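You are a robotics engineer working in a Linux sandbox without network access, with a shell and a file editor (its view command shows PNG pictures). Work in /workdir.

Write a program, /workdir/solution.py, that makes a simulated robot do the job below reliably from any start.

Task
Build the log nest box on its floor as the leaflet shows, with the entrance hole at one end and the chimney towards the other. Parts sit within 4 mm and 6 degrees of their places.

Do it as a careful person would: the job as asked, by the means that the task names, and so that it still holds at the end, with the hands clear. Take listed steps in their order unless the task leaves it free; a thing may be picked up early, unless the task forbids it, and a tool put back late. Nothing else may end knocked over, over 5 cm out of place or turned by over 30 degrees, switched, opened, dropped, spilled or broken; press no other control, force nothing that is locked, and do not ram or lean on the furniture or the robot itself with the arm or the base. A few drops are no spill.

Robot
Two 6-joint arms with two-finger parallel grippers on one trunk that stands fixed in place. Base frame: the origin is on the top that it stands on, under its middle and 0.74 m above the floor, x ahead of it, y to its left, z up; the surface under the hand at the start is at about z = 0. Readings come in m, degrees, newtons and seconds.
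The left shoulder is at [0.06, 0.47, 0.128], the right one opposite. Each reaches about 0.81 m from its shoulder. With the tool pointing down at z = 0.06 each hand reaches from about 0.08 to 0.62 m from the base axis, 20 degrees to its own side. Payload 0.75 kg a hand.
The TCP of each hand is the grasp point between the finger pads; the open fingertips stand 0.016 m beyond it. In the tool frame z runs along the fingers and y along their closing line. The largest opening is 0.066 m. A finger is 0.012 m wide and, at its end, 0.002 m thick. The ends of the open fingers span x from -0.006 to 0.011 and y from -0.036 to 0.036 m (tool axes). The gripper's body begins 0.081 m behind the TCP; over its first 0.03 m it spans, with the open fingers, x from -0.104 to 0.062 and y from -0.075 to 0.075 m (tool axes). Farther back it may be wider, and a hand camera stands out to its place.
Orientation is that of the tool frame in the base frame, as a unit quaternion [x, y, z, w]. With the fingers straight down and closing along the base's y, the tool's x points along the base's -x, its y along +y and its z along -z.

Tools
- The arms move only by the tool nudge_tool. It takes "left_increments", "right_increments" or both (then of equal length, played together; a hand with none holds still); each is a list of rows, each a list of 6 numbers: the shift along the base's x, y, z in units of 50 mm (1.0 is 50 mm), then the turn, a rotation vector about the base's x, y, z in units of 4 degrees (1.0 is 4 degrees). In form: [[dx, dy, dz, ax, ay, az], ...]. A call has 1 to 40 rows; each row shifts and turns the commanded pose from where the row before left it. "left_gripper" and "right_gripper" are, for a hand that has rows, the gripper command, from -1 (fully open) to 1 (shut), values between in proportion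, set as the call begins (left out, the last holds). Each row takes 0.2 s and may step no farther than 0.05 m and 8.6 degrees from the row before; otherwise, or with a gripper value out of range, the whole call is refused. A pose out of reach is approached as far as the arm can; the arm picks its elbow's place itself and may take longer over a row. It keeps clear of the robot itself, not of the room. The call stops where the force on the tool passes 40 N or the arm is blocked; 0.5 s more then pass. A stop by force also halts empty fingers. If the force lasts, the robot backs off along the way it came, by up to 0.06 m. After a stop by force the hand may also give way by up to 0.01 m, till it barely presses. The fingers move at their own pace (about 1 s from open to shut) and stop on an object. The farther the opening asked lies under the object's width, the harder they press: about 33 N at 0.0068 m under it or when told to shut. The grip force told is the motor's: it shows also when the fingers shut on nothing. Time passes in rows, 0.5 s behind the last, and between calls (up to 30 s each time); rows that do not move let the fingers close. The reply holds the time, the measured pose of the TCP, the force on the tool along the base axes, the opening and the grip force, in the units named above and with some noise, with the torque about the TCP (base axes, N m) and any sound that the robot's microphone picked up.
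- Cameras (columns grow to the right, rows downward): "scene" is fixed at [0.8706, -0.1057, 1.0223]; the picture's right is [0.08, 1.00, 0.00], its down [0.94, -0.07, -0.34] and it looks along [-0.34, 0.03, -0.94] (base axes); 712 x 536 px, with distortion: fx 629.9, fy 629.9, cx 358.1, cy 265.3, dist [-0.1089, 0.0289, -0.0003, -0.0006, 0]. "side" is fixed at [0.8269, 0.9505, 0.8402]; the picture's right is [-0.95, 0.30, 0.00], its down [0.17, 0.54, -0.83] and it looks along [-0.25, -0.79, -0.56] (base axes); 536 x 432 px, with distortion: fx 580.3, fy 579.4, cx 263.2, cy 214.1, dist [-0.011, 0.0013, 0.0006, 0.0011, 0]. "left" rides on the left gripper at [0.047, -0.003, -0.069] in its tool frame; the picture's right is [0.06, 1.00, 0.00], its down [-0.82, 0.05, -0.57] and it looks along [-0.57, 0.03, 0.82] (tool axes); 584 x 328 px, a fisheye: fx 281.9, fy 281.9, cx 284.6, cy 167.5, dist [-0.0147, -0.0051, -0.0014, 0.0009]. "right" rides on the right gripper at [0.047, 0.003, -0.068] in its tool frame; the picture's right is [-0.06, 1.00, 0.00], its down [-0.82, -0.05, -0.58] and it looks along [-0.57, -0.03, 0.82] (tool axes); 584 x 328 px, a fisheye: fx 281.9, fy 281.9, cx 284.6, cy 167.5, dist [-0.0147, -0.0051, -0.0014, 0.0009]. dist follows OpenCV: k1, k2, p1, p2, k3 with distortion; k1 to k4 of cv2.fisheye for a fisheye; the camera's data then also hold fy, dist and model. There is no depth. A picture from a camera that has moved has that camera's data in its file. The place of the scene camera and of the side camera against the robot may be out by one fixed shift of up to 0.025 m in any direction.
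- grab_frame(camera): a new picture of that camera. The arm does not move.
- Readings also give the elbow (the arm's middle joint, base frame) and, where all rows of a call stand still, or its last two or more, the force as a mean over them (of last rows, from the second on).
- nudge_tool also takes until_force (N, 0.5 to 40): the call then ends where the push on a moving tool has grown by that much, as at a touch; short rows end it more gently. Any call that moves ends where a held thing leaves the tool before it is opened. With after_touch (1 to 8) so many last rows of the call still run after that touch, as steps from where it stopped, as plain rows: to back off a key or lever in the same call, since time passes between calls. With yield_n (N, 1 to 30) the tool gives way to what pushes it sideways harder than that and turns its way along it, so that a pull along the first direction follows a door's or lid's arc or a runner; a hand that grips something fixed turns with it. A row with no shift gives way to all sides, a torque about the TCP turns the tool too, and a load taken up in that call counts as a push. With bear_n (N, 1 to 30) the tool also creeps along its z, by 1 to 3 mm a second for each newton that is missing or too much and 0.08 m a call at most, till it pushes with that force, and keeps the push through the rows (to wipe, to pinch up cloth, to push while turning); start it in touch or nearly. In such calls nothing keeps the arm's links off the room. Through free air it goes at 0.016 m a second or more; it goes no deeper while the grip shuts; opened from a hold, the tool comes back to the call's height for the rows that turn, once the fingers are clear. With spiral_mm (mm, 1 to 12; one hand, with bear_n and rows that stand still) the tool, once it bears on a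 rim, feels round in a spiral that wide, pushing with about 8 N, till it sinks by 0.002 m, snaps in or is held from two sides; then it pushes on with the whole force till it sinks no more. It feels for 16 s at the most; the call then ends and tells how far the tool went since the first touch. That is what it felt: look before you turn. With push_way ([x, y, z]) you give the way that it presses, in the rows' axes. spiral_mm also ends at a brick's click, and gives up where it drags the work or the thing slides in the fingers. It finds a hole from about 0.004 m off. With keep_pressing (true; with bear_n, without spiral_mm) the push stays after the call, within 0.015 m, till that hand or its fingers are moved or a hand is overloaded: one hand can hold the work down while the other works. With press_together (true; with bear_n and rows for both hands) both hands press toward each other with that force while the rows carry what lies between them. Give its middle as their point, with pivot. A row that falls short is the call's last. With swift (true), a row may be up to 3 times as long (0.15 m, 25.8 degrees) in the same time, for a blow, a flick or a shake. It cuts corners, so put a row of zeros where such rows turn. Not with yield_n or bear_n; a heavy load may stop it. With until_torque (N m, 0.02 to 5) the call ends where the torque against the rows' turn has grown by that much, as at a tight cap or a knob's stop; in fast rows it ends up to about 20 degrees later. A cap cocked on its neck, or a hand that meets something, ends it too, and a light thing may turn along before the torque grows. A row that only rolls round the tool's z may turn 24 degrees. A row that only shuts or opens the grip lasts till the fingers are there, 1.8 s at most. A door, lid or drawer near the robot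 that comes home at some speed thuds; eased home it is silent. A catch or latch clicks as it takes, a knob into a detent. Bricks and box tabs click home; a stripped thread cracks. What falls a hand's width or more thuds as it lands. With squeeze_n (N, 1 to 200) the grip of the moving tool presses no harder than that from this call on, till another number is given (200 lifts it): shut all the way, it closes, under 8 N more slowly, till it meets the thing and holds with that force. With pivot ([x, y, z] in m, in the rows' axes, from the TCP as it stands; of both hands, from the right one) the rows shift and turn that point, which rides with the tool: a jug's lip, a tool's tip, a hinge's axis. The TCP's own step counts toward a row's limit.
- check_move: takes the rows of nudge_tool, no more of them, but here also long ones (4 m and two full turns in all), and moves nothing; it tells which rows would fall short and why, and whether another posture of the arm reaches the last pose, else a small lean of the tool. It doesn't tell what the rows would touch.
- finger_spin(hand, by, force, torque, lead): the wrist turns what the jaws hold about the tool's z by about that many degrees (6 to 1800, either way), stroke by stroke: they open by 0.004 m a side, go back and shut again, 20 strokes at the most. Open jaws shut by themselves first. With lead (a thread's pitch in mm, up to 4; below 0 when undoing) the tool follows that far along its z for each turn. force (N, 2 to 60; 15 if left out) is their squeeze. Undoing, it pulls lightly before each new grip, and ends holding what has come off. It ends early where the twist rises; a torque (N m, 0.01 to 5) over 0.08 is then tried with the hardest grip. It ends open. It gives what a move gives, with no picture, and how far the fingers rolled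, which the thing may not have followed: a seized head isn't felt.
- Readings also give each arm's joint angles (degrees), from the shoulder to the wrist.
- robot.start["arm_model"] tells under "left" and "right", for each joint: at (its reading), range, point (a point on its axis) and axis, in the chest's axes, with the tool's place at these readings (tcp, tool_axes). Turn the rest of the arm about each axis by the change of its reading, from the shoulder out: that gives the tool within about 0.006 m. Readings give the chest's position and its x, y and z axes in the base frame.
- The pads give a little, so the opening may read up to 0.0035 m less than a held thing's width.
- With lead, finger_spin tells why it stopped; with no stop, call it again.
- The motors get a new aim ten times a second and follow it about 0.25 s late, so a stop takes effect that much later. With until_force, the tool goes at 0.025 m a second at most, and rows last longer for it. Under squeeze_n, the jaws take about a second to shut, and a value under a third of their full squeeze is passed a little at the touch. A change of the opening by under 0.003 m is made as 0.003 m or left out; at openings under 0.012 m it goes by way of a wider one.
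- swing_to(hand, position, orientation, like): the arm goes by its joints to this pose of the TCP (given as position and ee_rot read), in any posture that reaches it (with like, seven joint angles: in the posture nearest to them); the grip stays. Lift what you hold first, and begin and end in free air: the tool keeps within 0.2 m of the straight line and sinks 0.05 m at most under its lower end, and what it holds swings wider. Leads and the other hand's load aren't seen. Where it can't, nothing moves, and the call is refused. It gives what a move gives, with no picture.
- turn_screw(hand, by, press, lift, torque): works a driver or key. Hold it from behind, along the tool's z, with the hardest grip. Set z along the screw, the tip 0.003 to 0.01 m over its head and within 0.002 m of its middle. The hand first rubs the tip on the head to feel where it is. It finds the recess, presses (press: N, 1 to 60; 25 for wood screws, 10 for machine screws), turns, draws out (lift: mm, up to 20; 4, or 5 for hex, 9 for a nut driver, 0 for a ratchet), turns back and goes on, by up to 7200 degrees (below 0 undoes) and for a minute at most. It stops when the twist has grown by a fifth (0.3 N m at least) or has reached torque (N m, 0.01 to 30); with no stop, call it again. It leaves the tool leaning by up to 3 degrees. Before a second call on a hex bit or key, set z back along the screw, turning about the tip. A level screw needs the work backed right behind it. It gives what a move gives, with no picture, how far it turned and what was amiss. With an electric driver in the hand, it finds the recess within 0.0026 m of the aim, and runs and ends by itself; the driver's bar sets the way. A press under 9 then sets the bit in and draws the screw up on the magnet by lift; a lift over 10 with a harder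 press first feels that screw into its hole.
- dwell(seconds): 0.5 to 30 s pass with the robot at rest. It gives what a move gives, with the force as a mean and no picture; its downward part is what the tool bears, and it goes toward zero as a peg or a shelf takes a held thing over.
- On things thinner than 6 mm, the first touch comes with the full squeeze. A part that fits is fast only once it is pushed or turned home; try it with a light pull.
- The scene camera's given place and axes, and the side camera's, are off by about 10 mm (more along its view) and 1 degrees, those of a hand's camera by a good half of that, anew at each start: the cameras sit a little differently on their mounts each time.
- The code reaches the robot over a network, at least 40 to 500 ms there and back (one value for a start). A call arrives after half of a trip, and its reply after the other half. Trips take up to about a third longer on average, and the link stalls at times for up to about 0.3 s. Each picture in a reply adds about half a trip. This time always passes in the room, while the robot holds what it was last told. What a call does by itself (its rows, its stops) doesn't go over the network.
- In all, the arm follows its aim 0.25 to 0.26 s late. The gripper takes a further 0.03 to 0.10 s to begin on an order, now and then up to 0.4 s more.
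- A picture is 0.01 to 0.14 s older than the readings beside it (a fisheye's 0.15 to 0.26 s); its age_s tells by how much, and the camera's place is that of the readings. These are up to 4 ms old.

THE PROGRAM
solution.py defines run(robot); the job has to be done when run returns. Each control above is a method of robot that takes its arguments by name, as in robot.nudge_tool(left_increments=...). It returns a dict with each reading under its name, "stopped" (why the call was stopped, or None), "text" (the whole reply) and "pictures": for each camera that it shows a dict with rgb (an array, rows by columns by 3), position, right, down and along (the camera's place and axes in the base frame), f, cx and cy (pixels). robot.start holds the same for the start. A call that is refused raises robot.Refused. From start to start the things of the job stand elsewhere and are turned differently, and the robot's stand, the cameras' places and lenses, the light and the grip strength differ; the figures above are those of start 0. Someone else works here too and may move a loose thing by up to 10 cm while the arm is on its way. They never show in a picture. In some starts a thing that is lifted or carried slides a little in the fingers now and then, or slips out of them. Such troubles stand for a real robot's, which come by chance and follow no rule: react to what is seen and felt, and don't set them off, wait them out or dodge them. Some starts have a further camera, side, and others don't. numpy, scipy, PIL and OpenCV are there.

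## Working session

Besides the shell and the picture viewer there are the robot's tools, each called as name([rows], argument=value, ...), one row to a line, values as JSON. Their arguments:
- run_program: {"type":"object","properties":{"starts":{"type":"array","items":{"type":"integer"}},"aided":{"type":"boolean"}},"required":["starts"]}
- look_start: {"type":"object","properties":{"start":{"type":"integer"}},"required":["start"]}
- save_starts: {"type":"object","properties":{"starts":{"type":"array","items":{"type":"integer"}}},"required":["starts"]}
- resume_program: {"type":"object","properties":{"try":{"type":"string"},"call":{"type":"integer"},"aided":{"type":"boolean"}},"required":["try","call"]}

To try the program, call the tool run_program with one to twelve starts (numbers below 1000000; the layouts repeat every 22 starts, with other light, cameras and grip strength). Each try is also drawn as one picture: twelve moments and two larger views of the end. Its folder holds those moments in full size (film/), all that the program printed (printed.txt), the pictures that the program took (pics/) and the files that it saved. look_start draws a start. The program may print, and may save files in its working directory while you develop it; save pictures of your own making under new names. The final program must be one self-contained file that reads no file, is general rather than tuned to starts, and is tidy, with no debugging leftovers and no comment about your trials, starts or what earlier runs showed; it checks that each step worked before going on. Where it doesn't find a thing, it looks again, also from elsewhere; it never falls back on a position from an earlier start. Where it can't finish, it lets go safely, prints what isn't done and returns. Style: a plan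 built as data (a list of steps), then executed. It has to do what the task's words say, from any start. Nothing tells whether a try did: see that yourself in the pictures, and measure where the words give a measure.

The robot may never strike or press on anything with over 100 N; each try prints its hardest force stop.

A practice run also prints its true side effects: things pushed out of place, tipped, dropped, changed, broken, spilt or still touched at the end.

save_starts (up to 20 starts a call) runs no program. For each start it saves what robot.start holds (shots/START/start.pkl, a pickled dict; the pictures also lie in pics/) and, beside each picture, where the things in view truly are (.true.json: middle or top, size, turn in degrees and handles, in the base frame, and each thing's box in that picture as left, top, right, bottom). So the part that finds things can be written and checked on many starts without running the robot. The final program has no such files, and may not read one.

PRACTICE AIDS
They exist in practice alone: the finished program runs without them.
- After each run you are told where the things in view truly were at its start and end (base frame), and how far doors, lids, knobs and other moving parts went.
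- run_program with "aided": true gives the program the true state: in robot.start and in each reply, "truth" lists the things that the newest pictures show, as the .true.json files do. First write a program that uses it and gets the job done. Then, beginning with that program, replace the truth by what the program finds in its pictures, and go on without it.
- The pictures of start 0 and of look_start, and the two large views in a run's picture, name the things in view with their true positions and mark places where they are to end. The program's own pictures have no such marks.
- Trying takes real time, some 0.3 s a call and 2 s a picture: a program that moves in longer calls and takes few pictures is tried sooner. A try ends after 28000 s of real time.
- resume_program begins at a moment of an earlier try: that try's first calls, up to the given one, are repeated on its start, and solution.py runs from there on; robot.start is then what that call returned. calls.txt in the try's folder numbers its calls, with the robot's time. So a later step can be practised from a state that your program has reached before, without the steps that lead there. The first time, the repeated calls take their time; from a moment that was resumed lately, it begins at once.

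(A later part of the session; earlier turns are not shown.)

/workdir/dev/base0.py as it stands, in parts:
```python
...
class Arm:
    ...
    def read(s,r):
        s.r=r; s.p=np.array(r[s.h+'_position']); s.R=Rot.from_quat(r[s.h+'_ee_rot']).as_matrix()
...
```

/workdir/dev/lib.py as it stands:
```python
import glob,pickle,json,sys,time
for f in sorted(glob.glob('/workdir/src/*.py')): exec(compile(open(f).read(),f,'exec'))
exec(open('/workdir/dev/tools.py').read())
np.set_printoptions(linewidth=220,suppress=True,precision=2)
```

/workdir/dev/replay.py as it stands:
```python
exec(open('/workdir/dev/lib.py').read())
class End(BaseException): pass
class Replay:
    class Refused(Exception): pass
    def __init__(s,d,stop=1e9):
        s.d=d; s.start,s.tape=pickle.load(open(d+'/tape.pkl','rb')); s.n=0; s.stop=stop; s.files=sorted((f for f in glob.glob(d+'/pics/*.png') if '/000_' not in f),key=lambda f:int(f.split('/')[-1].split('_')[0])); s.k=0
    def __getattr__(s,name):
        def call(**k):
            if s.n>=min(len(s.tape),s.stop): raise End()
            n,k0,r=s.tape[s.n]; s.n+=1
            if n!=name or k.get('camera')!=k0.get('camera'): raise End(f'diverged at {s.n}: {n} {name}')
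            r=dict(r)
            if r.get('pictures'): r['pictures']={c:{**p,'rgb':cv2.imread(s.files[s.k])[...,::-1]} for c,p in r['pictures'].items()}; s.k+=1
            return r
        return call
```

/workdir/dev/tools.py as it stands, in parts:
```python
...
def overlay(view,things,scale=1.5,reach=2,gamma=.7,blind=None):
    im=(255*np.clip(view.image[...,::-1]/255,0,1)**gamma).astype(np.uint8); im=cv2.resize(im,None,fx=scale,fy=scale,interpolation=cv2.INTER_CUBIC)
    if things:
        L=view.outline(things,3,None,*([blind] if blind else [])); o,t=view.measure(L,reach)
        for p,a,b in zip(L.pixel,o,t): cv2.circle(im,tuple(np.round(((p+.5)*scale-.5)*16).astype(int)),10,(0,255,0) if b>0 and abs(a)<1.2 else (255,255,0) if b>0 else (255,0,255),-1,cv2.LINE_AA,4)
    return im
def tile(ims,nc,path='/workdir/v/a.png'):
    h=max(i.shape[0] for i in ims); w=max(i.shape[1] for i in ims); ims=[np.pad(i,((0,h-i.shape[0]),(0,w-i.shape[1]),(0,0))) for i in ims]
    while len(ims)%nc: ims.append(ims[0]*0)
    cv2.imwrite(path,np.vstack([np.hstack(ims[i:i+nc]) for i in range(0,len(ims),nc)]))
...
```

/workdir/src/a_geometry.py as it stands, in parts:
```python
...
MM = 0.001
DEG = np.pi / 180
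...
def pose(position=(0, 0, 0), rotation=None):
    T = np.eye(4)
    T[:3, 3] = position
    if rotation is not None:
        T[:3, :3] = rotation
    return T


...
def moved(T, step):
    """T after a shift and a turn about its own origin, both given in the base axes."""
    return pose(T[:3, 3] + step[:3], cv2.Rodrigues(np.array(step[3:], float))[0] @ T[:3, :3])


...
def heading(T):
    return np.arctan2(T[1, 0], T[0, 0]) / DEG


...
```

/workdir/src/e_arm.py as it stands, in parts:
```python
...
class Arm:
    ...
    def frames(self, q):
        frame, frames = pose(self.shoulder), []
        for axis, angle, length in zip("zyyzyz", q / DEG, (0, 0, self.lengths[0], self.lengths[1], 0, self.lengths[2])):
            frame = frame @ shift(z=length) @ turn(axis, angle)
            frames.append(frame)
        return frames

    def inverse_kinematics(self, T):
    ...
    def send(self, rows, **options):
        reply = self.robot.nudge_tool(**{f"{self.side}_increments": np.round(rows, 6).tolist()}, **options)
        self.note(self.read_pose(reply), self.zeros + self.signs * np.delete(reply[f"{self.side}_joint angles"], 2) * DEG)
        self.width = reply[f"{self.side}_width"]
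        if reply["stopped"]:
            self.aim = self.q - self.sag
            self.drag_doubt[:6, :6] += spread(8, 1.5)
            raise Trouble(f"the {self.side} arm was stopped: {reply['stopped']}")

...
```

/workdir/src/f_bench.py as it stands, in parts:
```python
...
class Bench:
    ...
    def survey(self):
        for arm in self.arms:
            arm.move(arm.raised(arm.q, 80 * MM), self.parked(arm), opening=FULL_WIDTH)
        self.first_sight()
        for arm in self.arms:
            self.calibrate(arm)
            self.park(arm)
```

View /workdir/v/a.png

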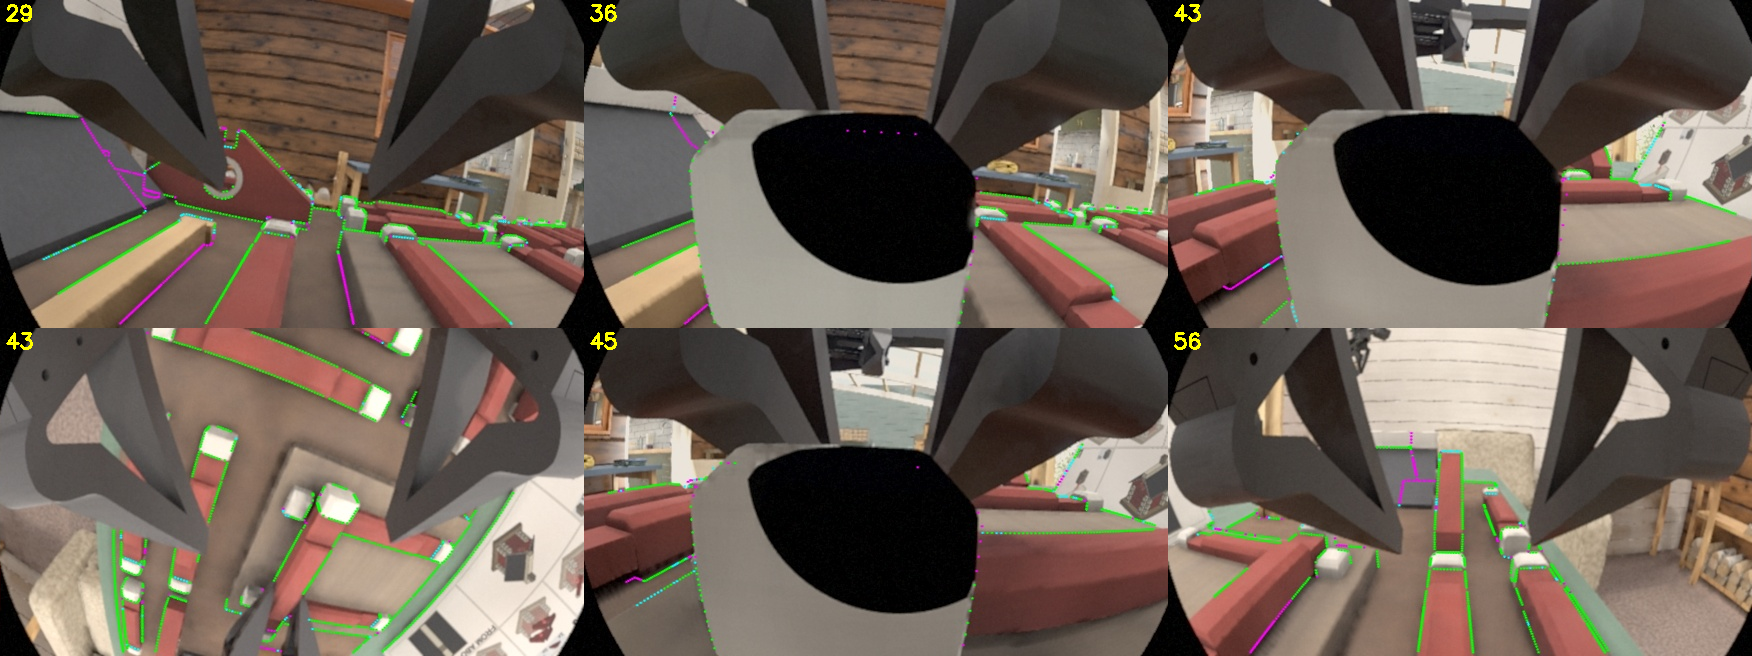

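```bash
cd /workdir; cat > dev/v8.py <<'E'
exec(open('/workdir/dev/replay.py').read())
r=Replay(sys.argv[1]); b=Bench(r); ims=[]
_s=Bench.first_sight
def fs(b):
    fv=b.fixed_view; V=[]
    def f(c): v=fv(c); V.append(v); return v
    b.fixed_view=f; _s(b); ims.append(overlay(V[0],b.things,2)[200:800,500:1424]); print([(t.kind,t.T[:3,3],round(heading(t.T))) for t in b.things if t.kind in('roof','chimney')]); b.fixed_view=fv
Bench.first_sight=fs
_a=Bench.adjust
def adj(b,views):
    s=_a(b,views); print([(t.kind,t.T[:3,3]*1e3,round(heading(t.T)),s[t].found,s[t].expected) for t in b.things if t.kind in('roof','chimney')])
    if len(ims)<6: ims.append(overlay(list(views.values())[0],b.things,1.5))
    return s
Bench.adjust=adj
b.survey(); tile(ims,2)
E
python3 dev/v8.py runs/011_start0
```

```text
[('roof', array([0.4 , 0.28, 0.01]), -180), ('chimney', array([0.52, 0.29, 0.03]), -61)]
[('roof', array([398.62, 280.1 ,  12.  ]), -180, 102, 103), ('chimney', array([523.54, 286.67,  30.41]), -61, 0, 0)]
[('roof', array([399.09, 280.25,  12.  ]), -180, 25, 25), ('chimney', array([523.54, 286.67,  30.41]), -61, 0, 0)]
[('roof', array([398.93, 279.98,  12.  ]), -180, 84, 89), ('chimney', array([523.54, 286.67,  30.41]), -61, 0, 0)]
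[('roof', array([398.71, 280.74,  12.  ]), -180, 167, 171), ('chimney', array([523.54, 286.67,  30.41]), -61, 0, 0)]
[('roof', array([398.77, 280.1 ,  12.  ]), -180, 190, 196), ('chimney', array([522.32, 286.43,  30.4 ]), -61, 12, 13)]
[('roof', array([398.77, 280.1 ,  12.  ]), -180, 0, 0), ('chimney', array([522.32, 286.43,  30.4 ]), -61, 0, 0)]
[('roof', array([398.77, 280.1 ,  12.  ]), -180, 12, 12), ('chimney', array([522.32, 286.43,  30.4 ]), -61, 4, 4)]
[('roof', array([398.77, 280.1 ,  12.  ]), -180, 0, 2), ('chimney', array([522.32, 286.43,  30.4 ]), -61, 0, 0)]
[('roof', array([398.77, 280.1 ,  12.  ]), -180, 0, 0), ('chimney', array([522.32, 286.43,  30.4 ]), -61, 0, 0)]
[('roof', array([398.77, 280.1 ,  12.  ]), -180, 0, 0), ('chimney', array([522.32, 286.43,  30.4 ]), -61, 0, 0)]
```

View /workdir/v/a.png

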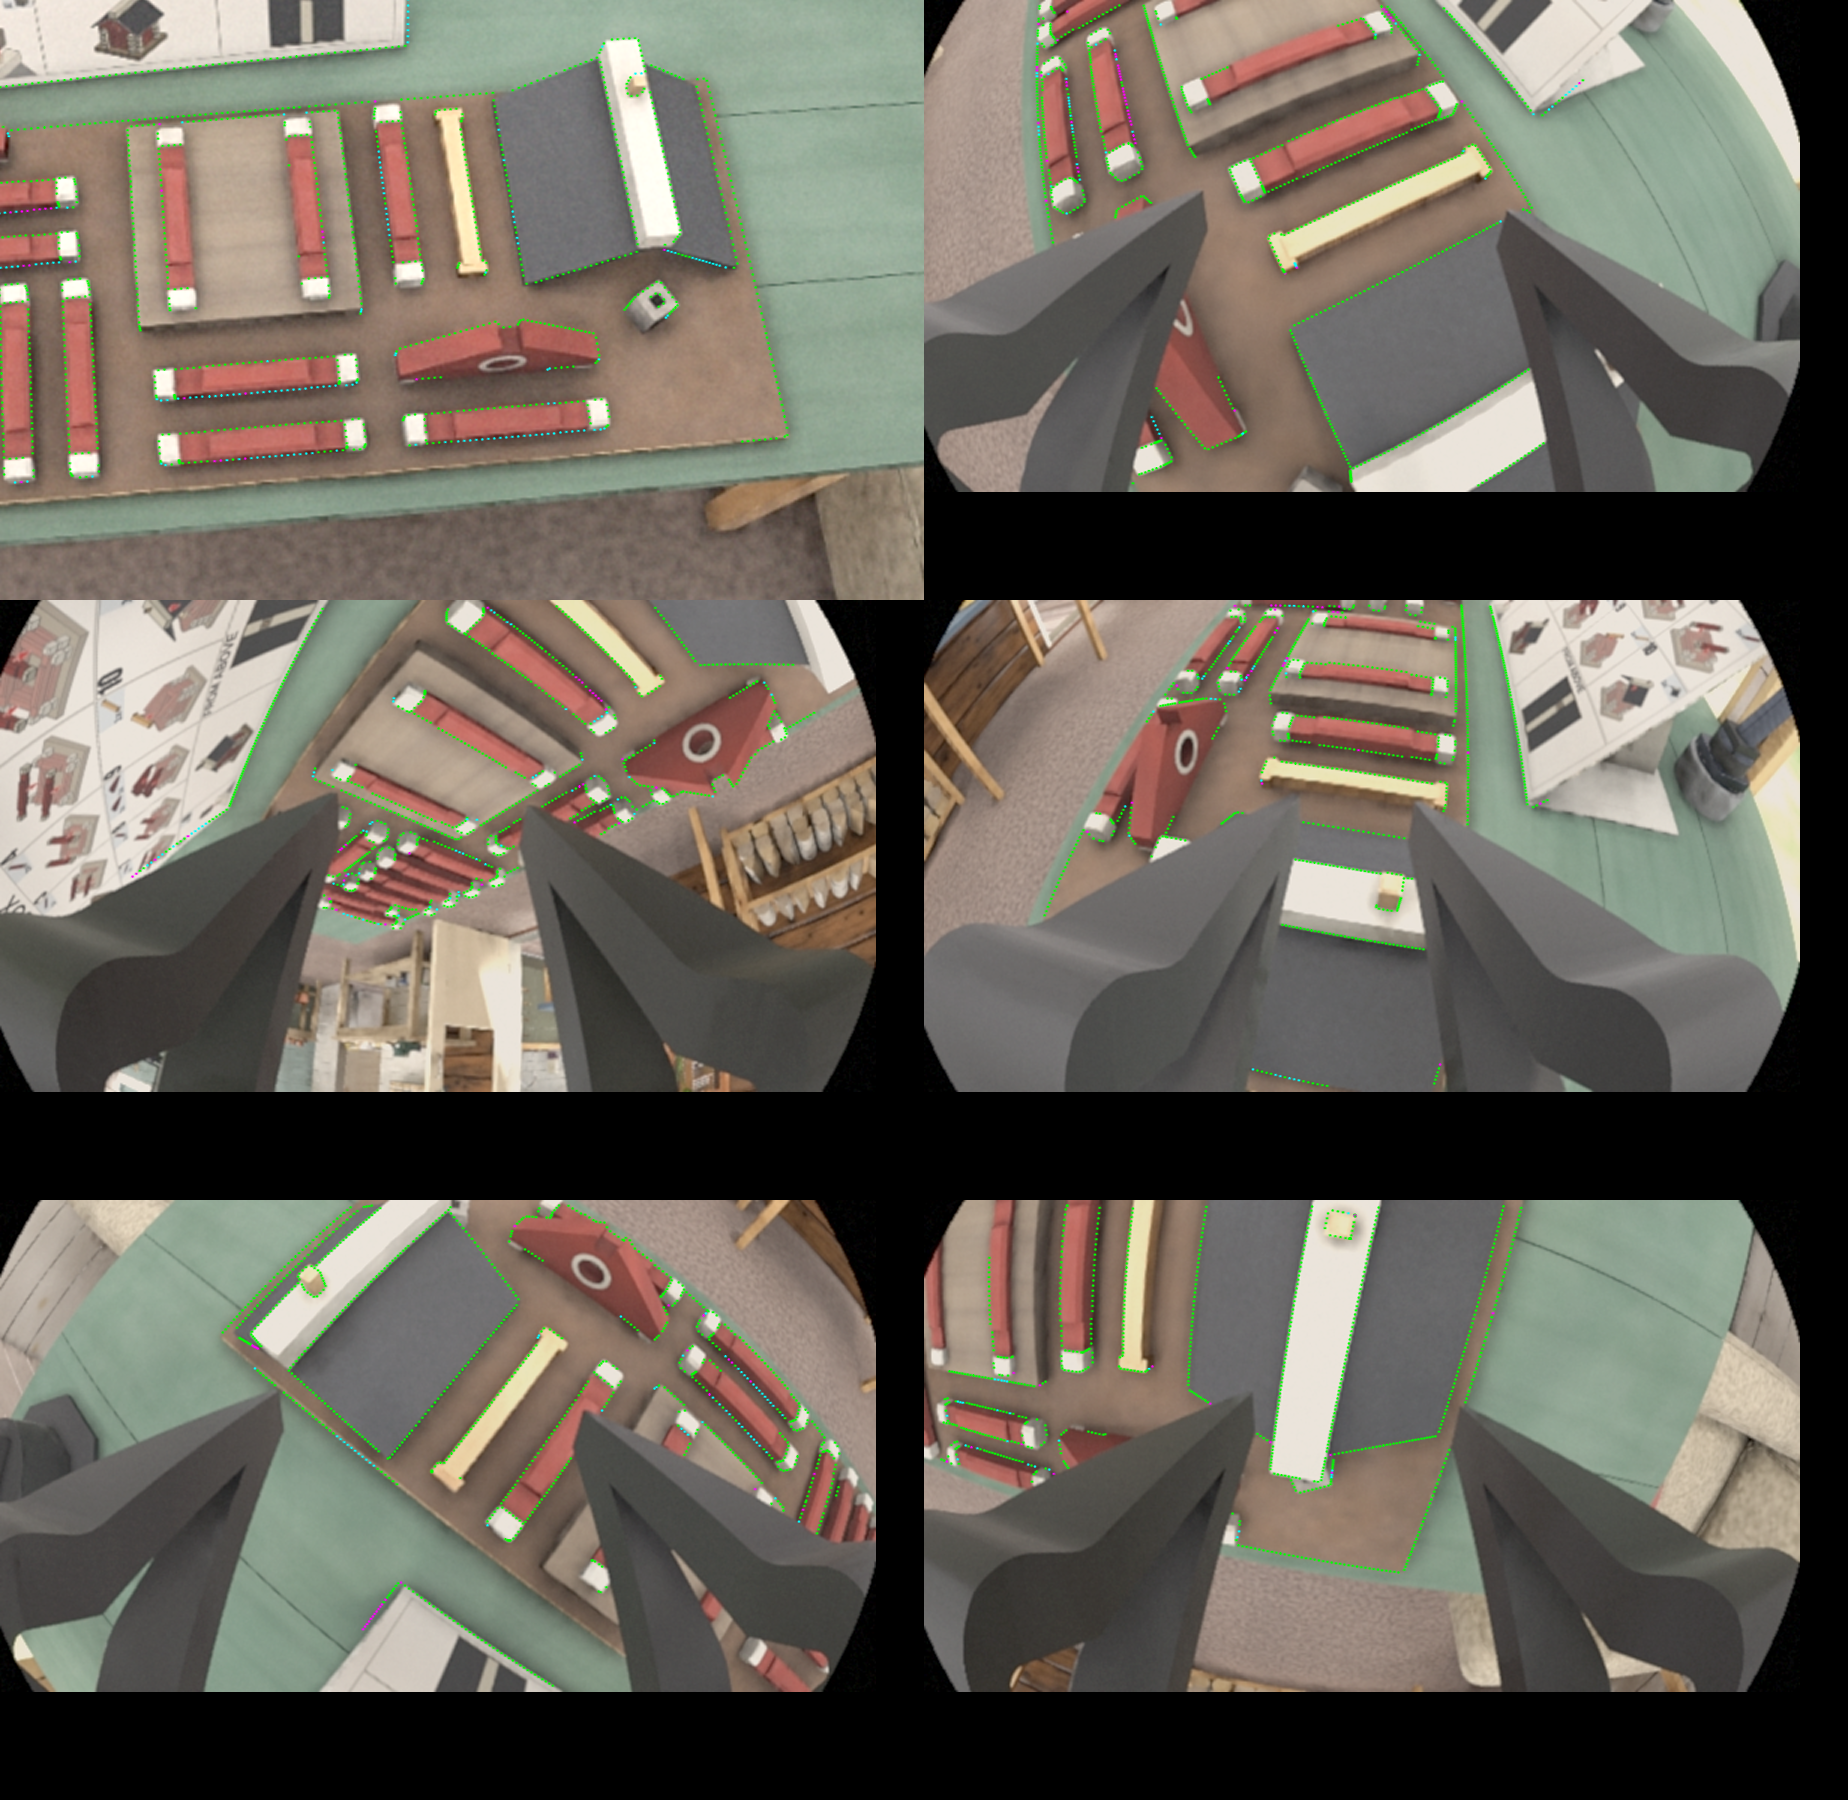

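```bash
cd /workdir; cat > dev/v9.py <<'E'
exec(open('/workdir/dev/replay.py').read())
from scipy.optimize import least_squares
S=[]
for d in sys.argv[1:]:
  r=Replay(d)
  for side in 'left','right':
    a=Arm(r,side); T=a.frames(a.aim)[-1]; R=[]; way=np.zeros(6); c=a.aim
    for name,k,rep in r.tape:
        if name=='nudge_tool' and side+'_increments' in k:
            if rep['stopped']: break
            run=np.zeros(6)
            for row in k[side+'_increments']:
                T=moved(T,np.array(row)*np.repeat([.05,4*DEG],3)); c2=a.inverse_kinematics(T); dd=c2-c; c=c2
                run=np.where((np.abs(dd)>1e-4)&(dd*run<0),dd,run+dd)
            q=a.zeros+a.signs*np.delete(rep[side+'_joint angles'],2)*DEG
            if np.abs(k[side+'_increments'][-1]).max()==0 and a.frames(q)[-1][2,3]>.075: R.append((T,q,np.sign(run)*(np.abs(run)>2.5*DEG)))
    if len(R)>6: S.append((a,R))
def weight(q):
    (s, s3, s4), (c, c3, c4) = (f([q[1] + q[2], q[3], q[4]]) for f in (np.sin, np.cos))
    elbow = 3.7 * s + 0.8 * (s * c4 + c * c3 * s4)
    return np.array([0, 6 * np.sin(q[1]) + elbow, elbow, -0.8 * s * s3 * s4, 0.8 * (c * s4 + s * c3 * c4), 0])
def res(p,flat=True):
    out=[]
    for i,(a,R) in enumerate(S):
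        o=p[30+6*i:36+6*i]
        for T,q,w in R:
            c=a.inverse_kinematics(pose(T[:3,3]+o[:3]*MM,T[:3,:3]@cv2.Rodrigues(o[3:]*DEG)[0])); W=weight(q)
            e=(q-c)/DEG-(p[:6]+p[6:12]*W-w*(p[12:18]+p[18:24]*np.abs(W))); out.append(np.where(w!=0,e,np.nan))
    out=np.array(out)
    return np.concatenate([np.nan_to_num(out).ravel(),p[30:]*np.tile([.05]*3+[.4]*3,len(S)),p[:30]*.02,p[:6]*.5]) if flat else out
f=least_squares(res,np.zeros(30+6*len(S)),loss='soft_l1',f_scale=.3); p=f.x
print('const',p[:6],'\ngrav',p[6:12],'\nplay',p[12:18],'\nplay*load',p[18:24]); print(p[30:].reshape(-1,6)); o=res(p,False); print('sd',np.nanstd(o,0),(~np.isnan(o)).sum(0))
E
python3 dev/v9.py runs/008_start* runs/009_start* runs/011_start* 2>&1 | tail -30
```

```text
const [-0.01  0.06 -0.08 -0.    0.   -0.08] 
grav [0.   0.15 0.17 0.86 0.4  0.  ] 
play [0.3  0.05 0.92 0.07 0.09 0.28] 
play*load [ 0.    0.1  -0.12  0.   -0.07 -0.  ]
[[-0.19  0.42  1.81  0.09  0.06 -0.07]
 [ 0.32  1.12 -1.6  -0.13  0.14  0.04]
 [-0.91 -1.11  1.85  0.32 -0.11  0.11]
 [-0.32  0.72  0.37 -0.2   0.    0.15]
 [-0.13  0.81  2.66  0.12 -0.01  0.14]
 [-0.66  0.23  2.12  0.03  0.04 -0.12]
 [ 1.2   0.91 -1.83 -0.24  0.12  0.02]
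 [ 0.02 -2.01 -2.71  0.55  0.38 -1.16]
 [ 0.22 -0.1  -0.3  -0.01 -0.01  0.18]
 [-0.22  0.06  1.5   0.15  0.06 -0.05]
 [ 0.75  0.68 -0.86 -0.01  0.09  0.05]
 [-0.26  0.69  0.83  0.2   0.03  0.07]]
sd [0.15 0.16 0.21 0.16 0.19 0.31] [117 157 113  95 111 114]
```

```bash
cd /workdir; ls; wc -l src/*.py; cat dev/mk.sh
```

```text
__pycache__
dev
pics
runs
shots
solution.py
src
start0
v
   93 src/a_geometry.py
  182 src/b_shapes.py
  270 src/c_views.py
  136 src/d_finding.py
  233 src/e_arm.py
  262 src/f_bench.py
  173 src/g_routes.py
  267 src/h_job.py
 1616 total
#!/bin/bash
# mk.sh [final | extra.py]
cd /workdir
if [ "$1" = final ]; then cat src/*.py > solution.py; else cat src/*.py > solution.py; echo >> solution.py; cat dev/tools.py $1 dev/debug.py >> solution.py; fi
python3 -m py_compile solution.py && wc -l solution.py
```

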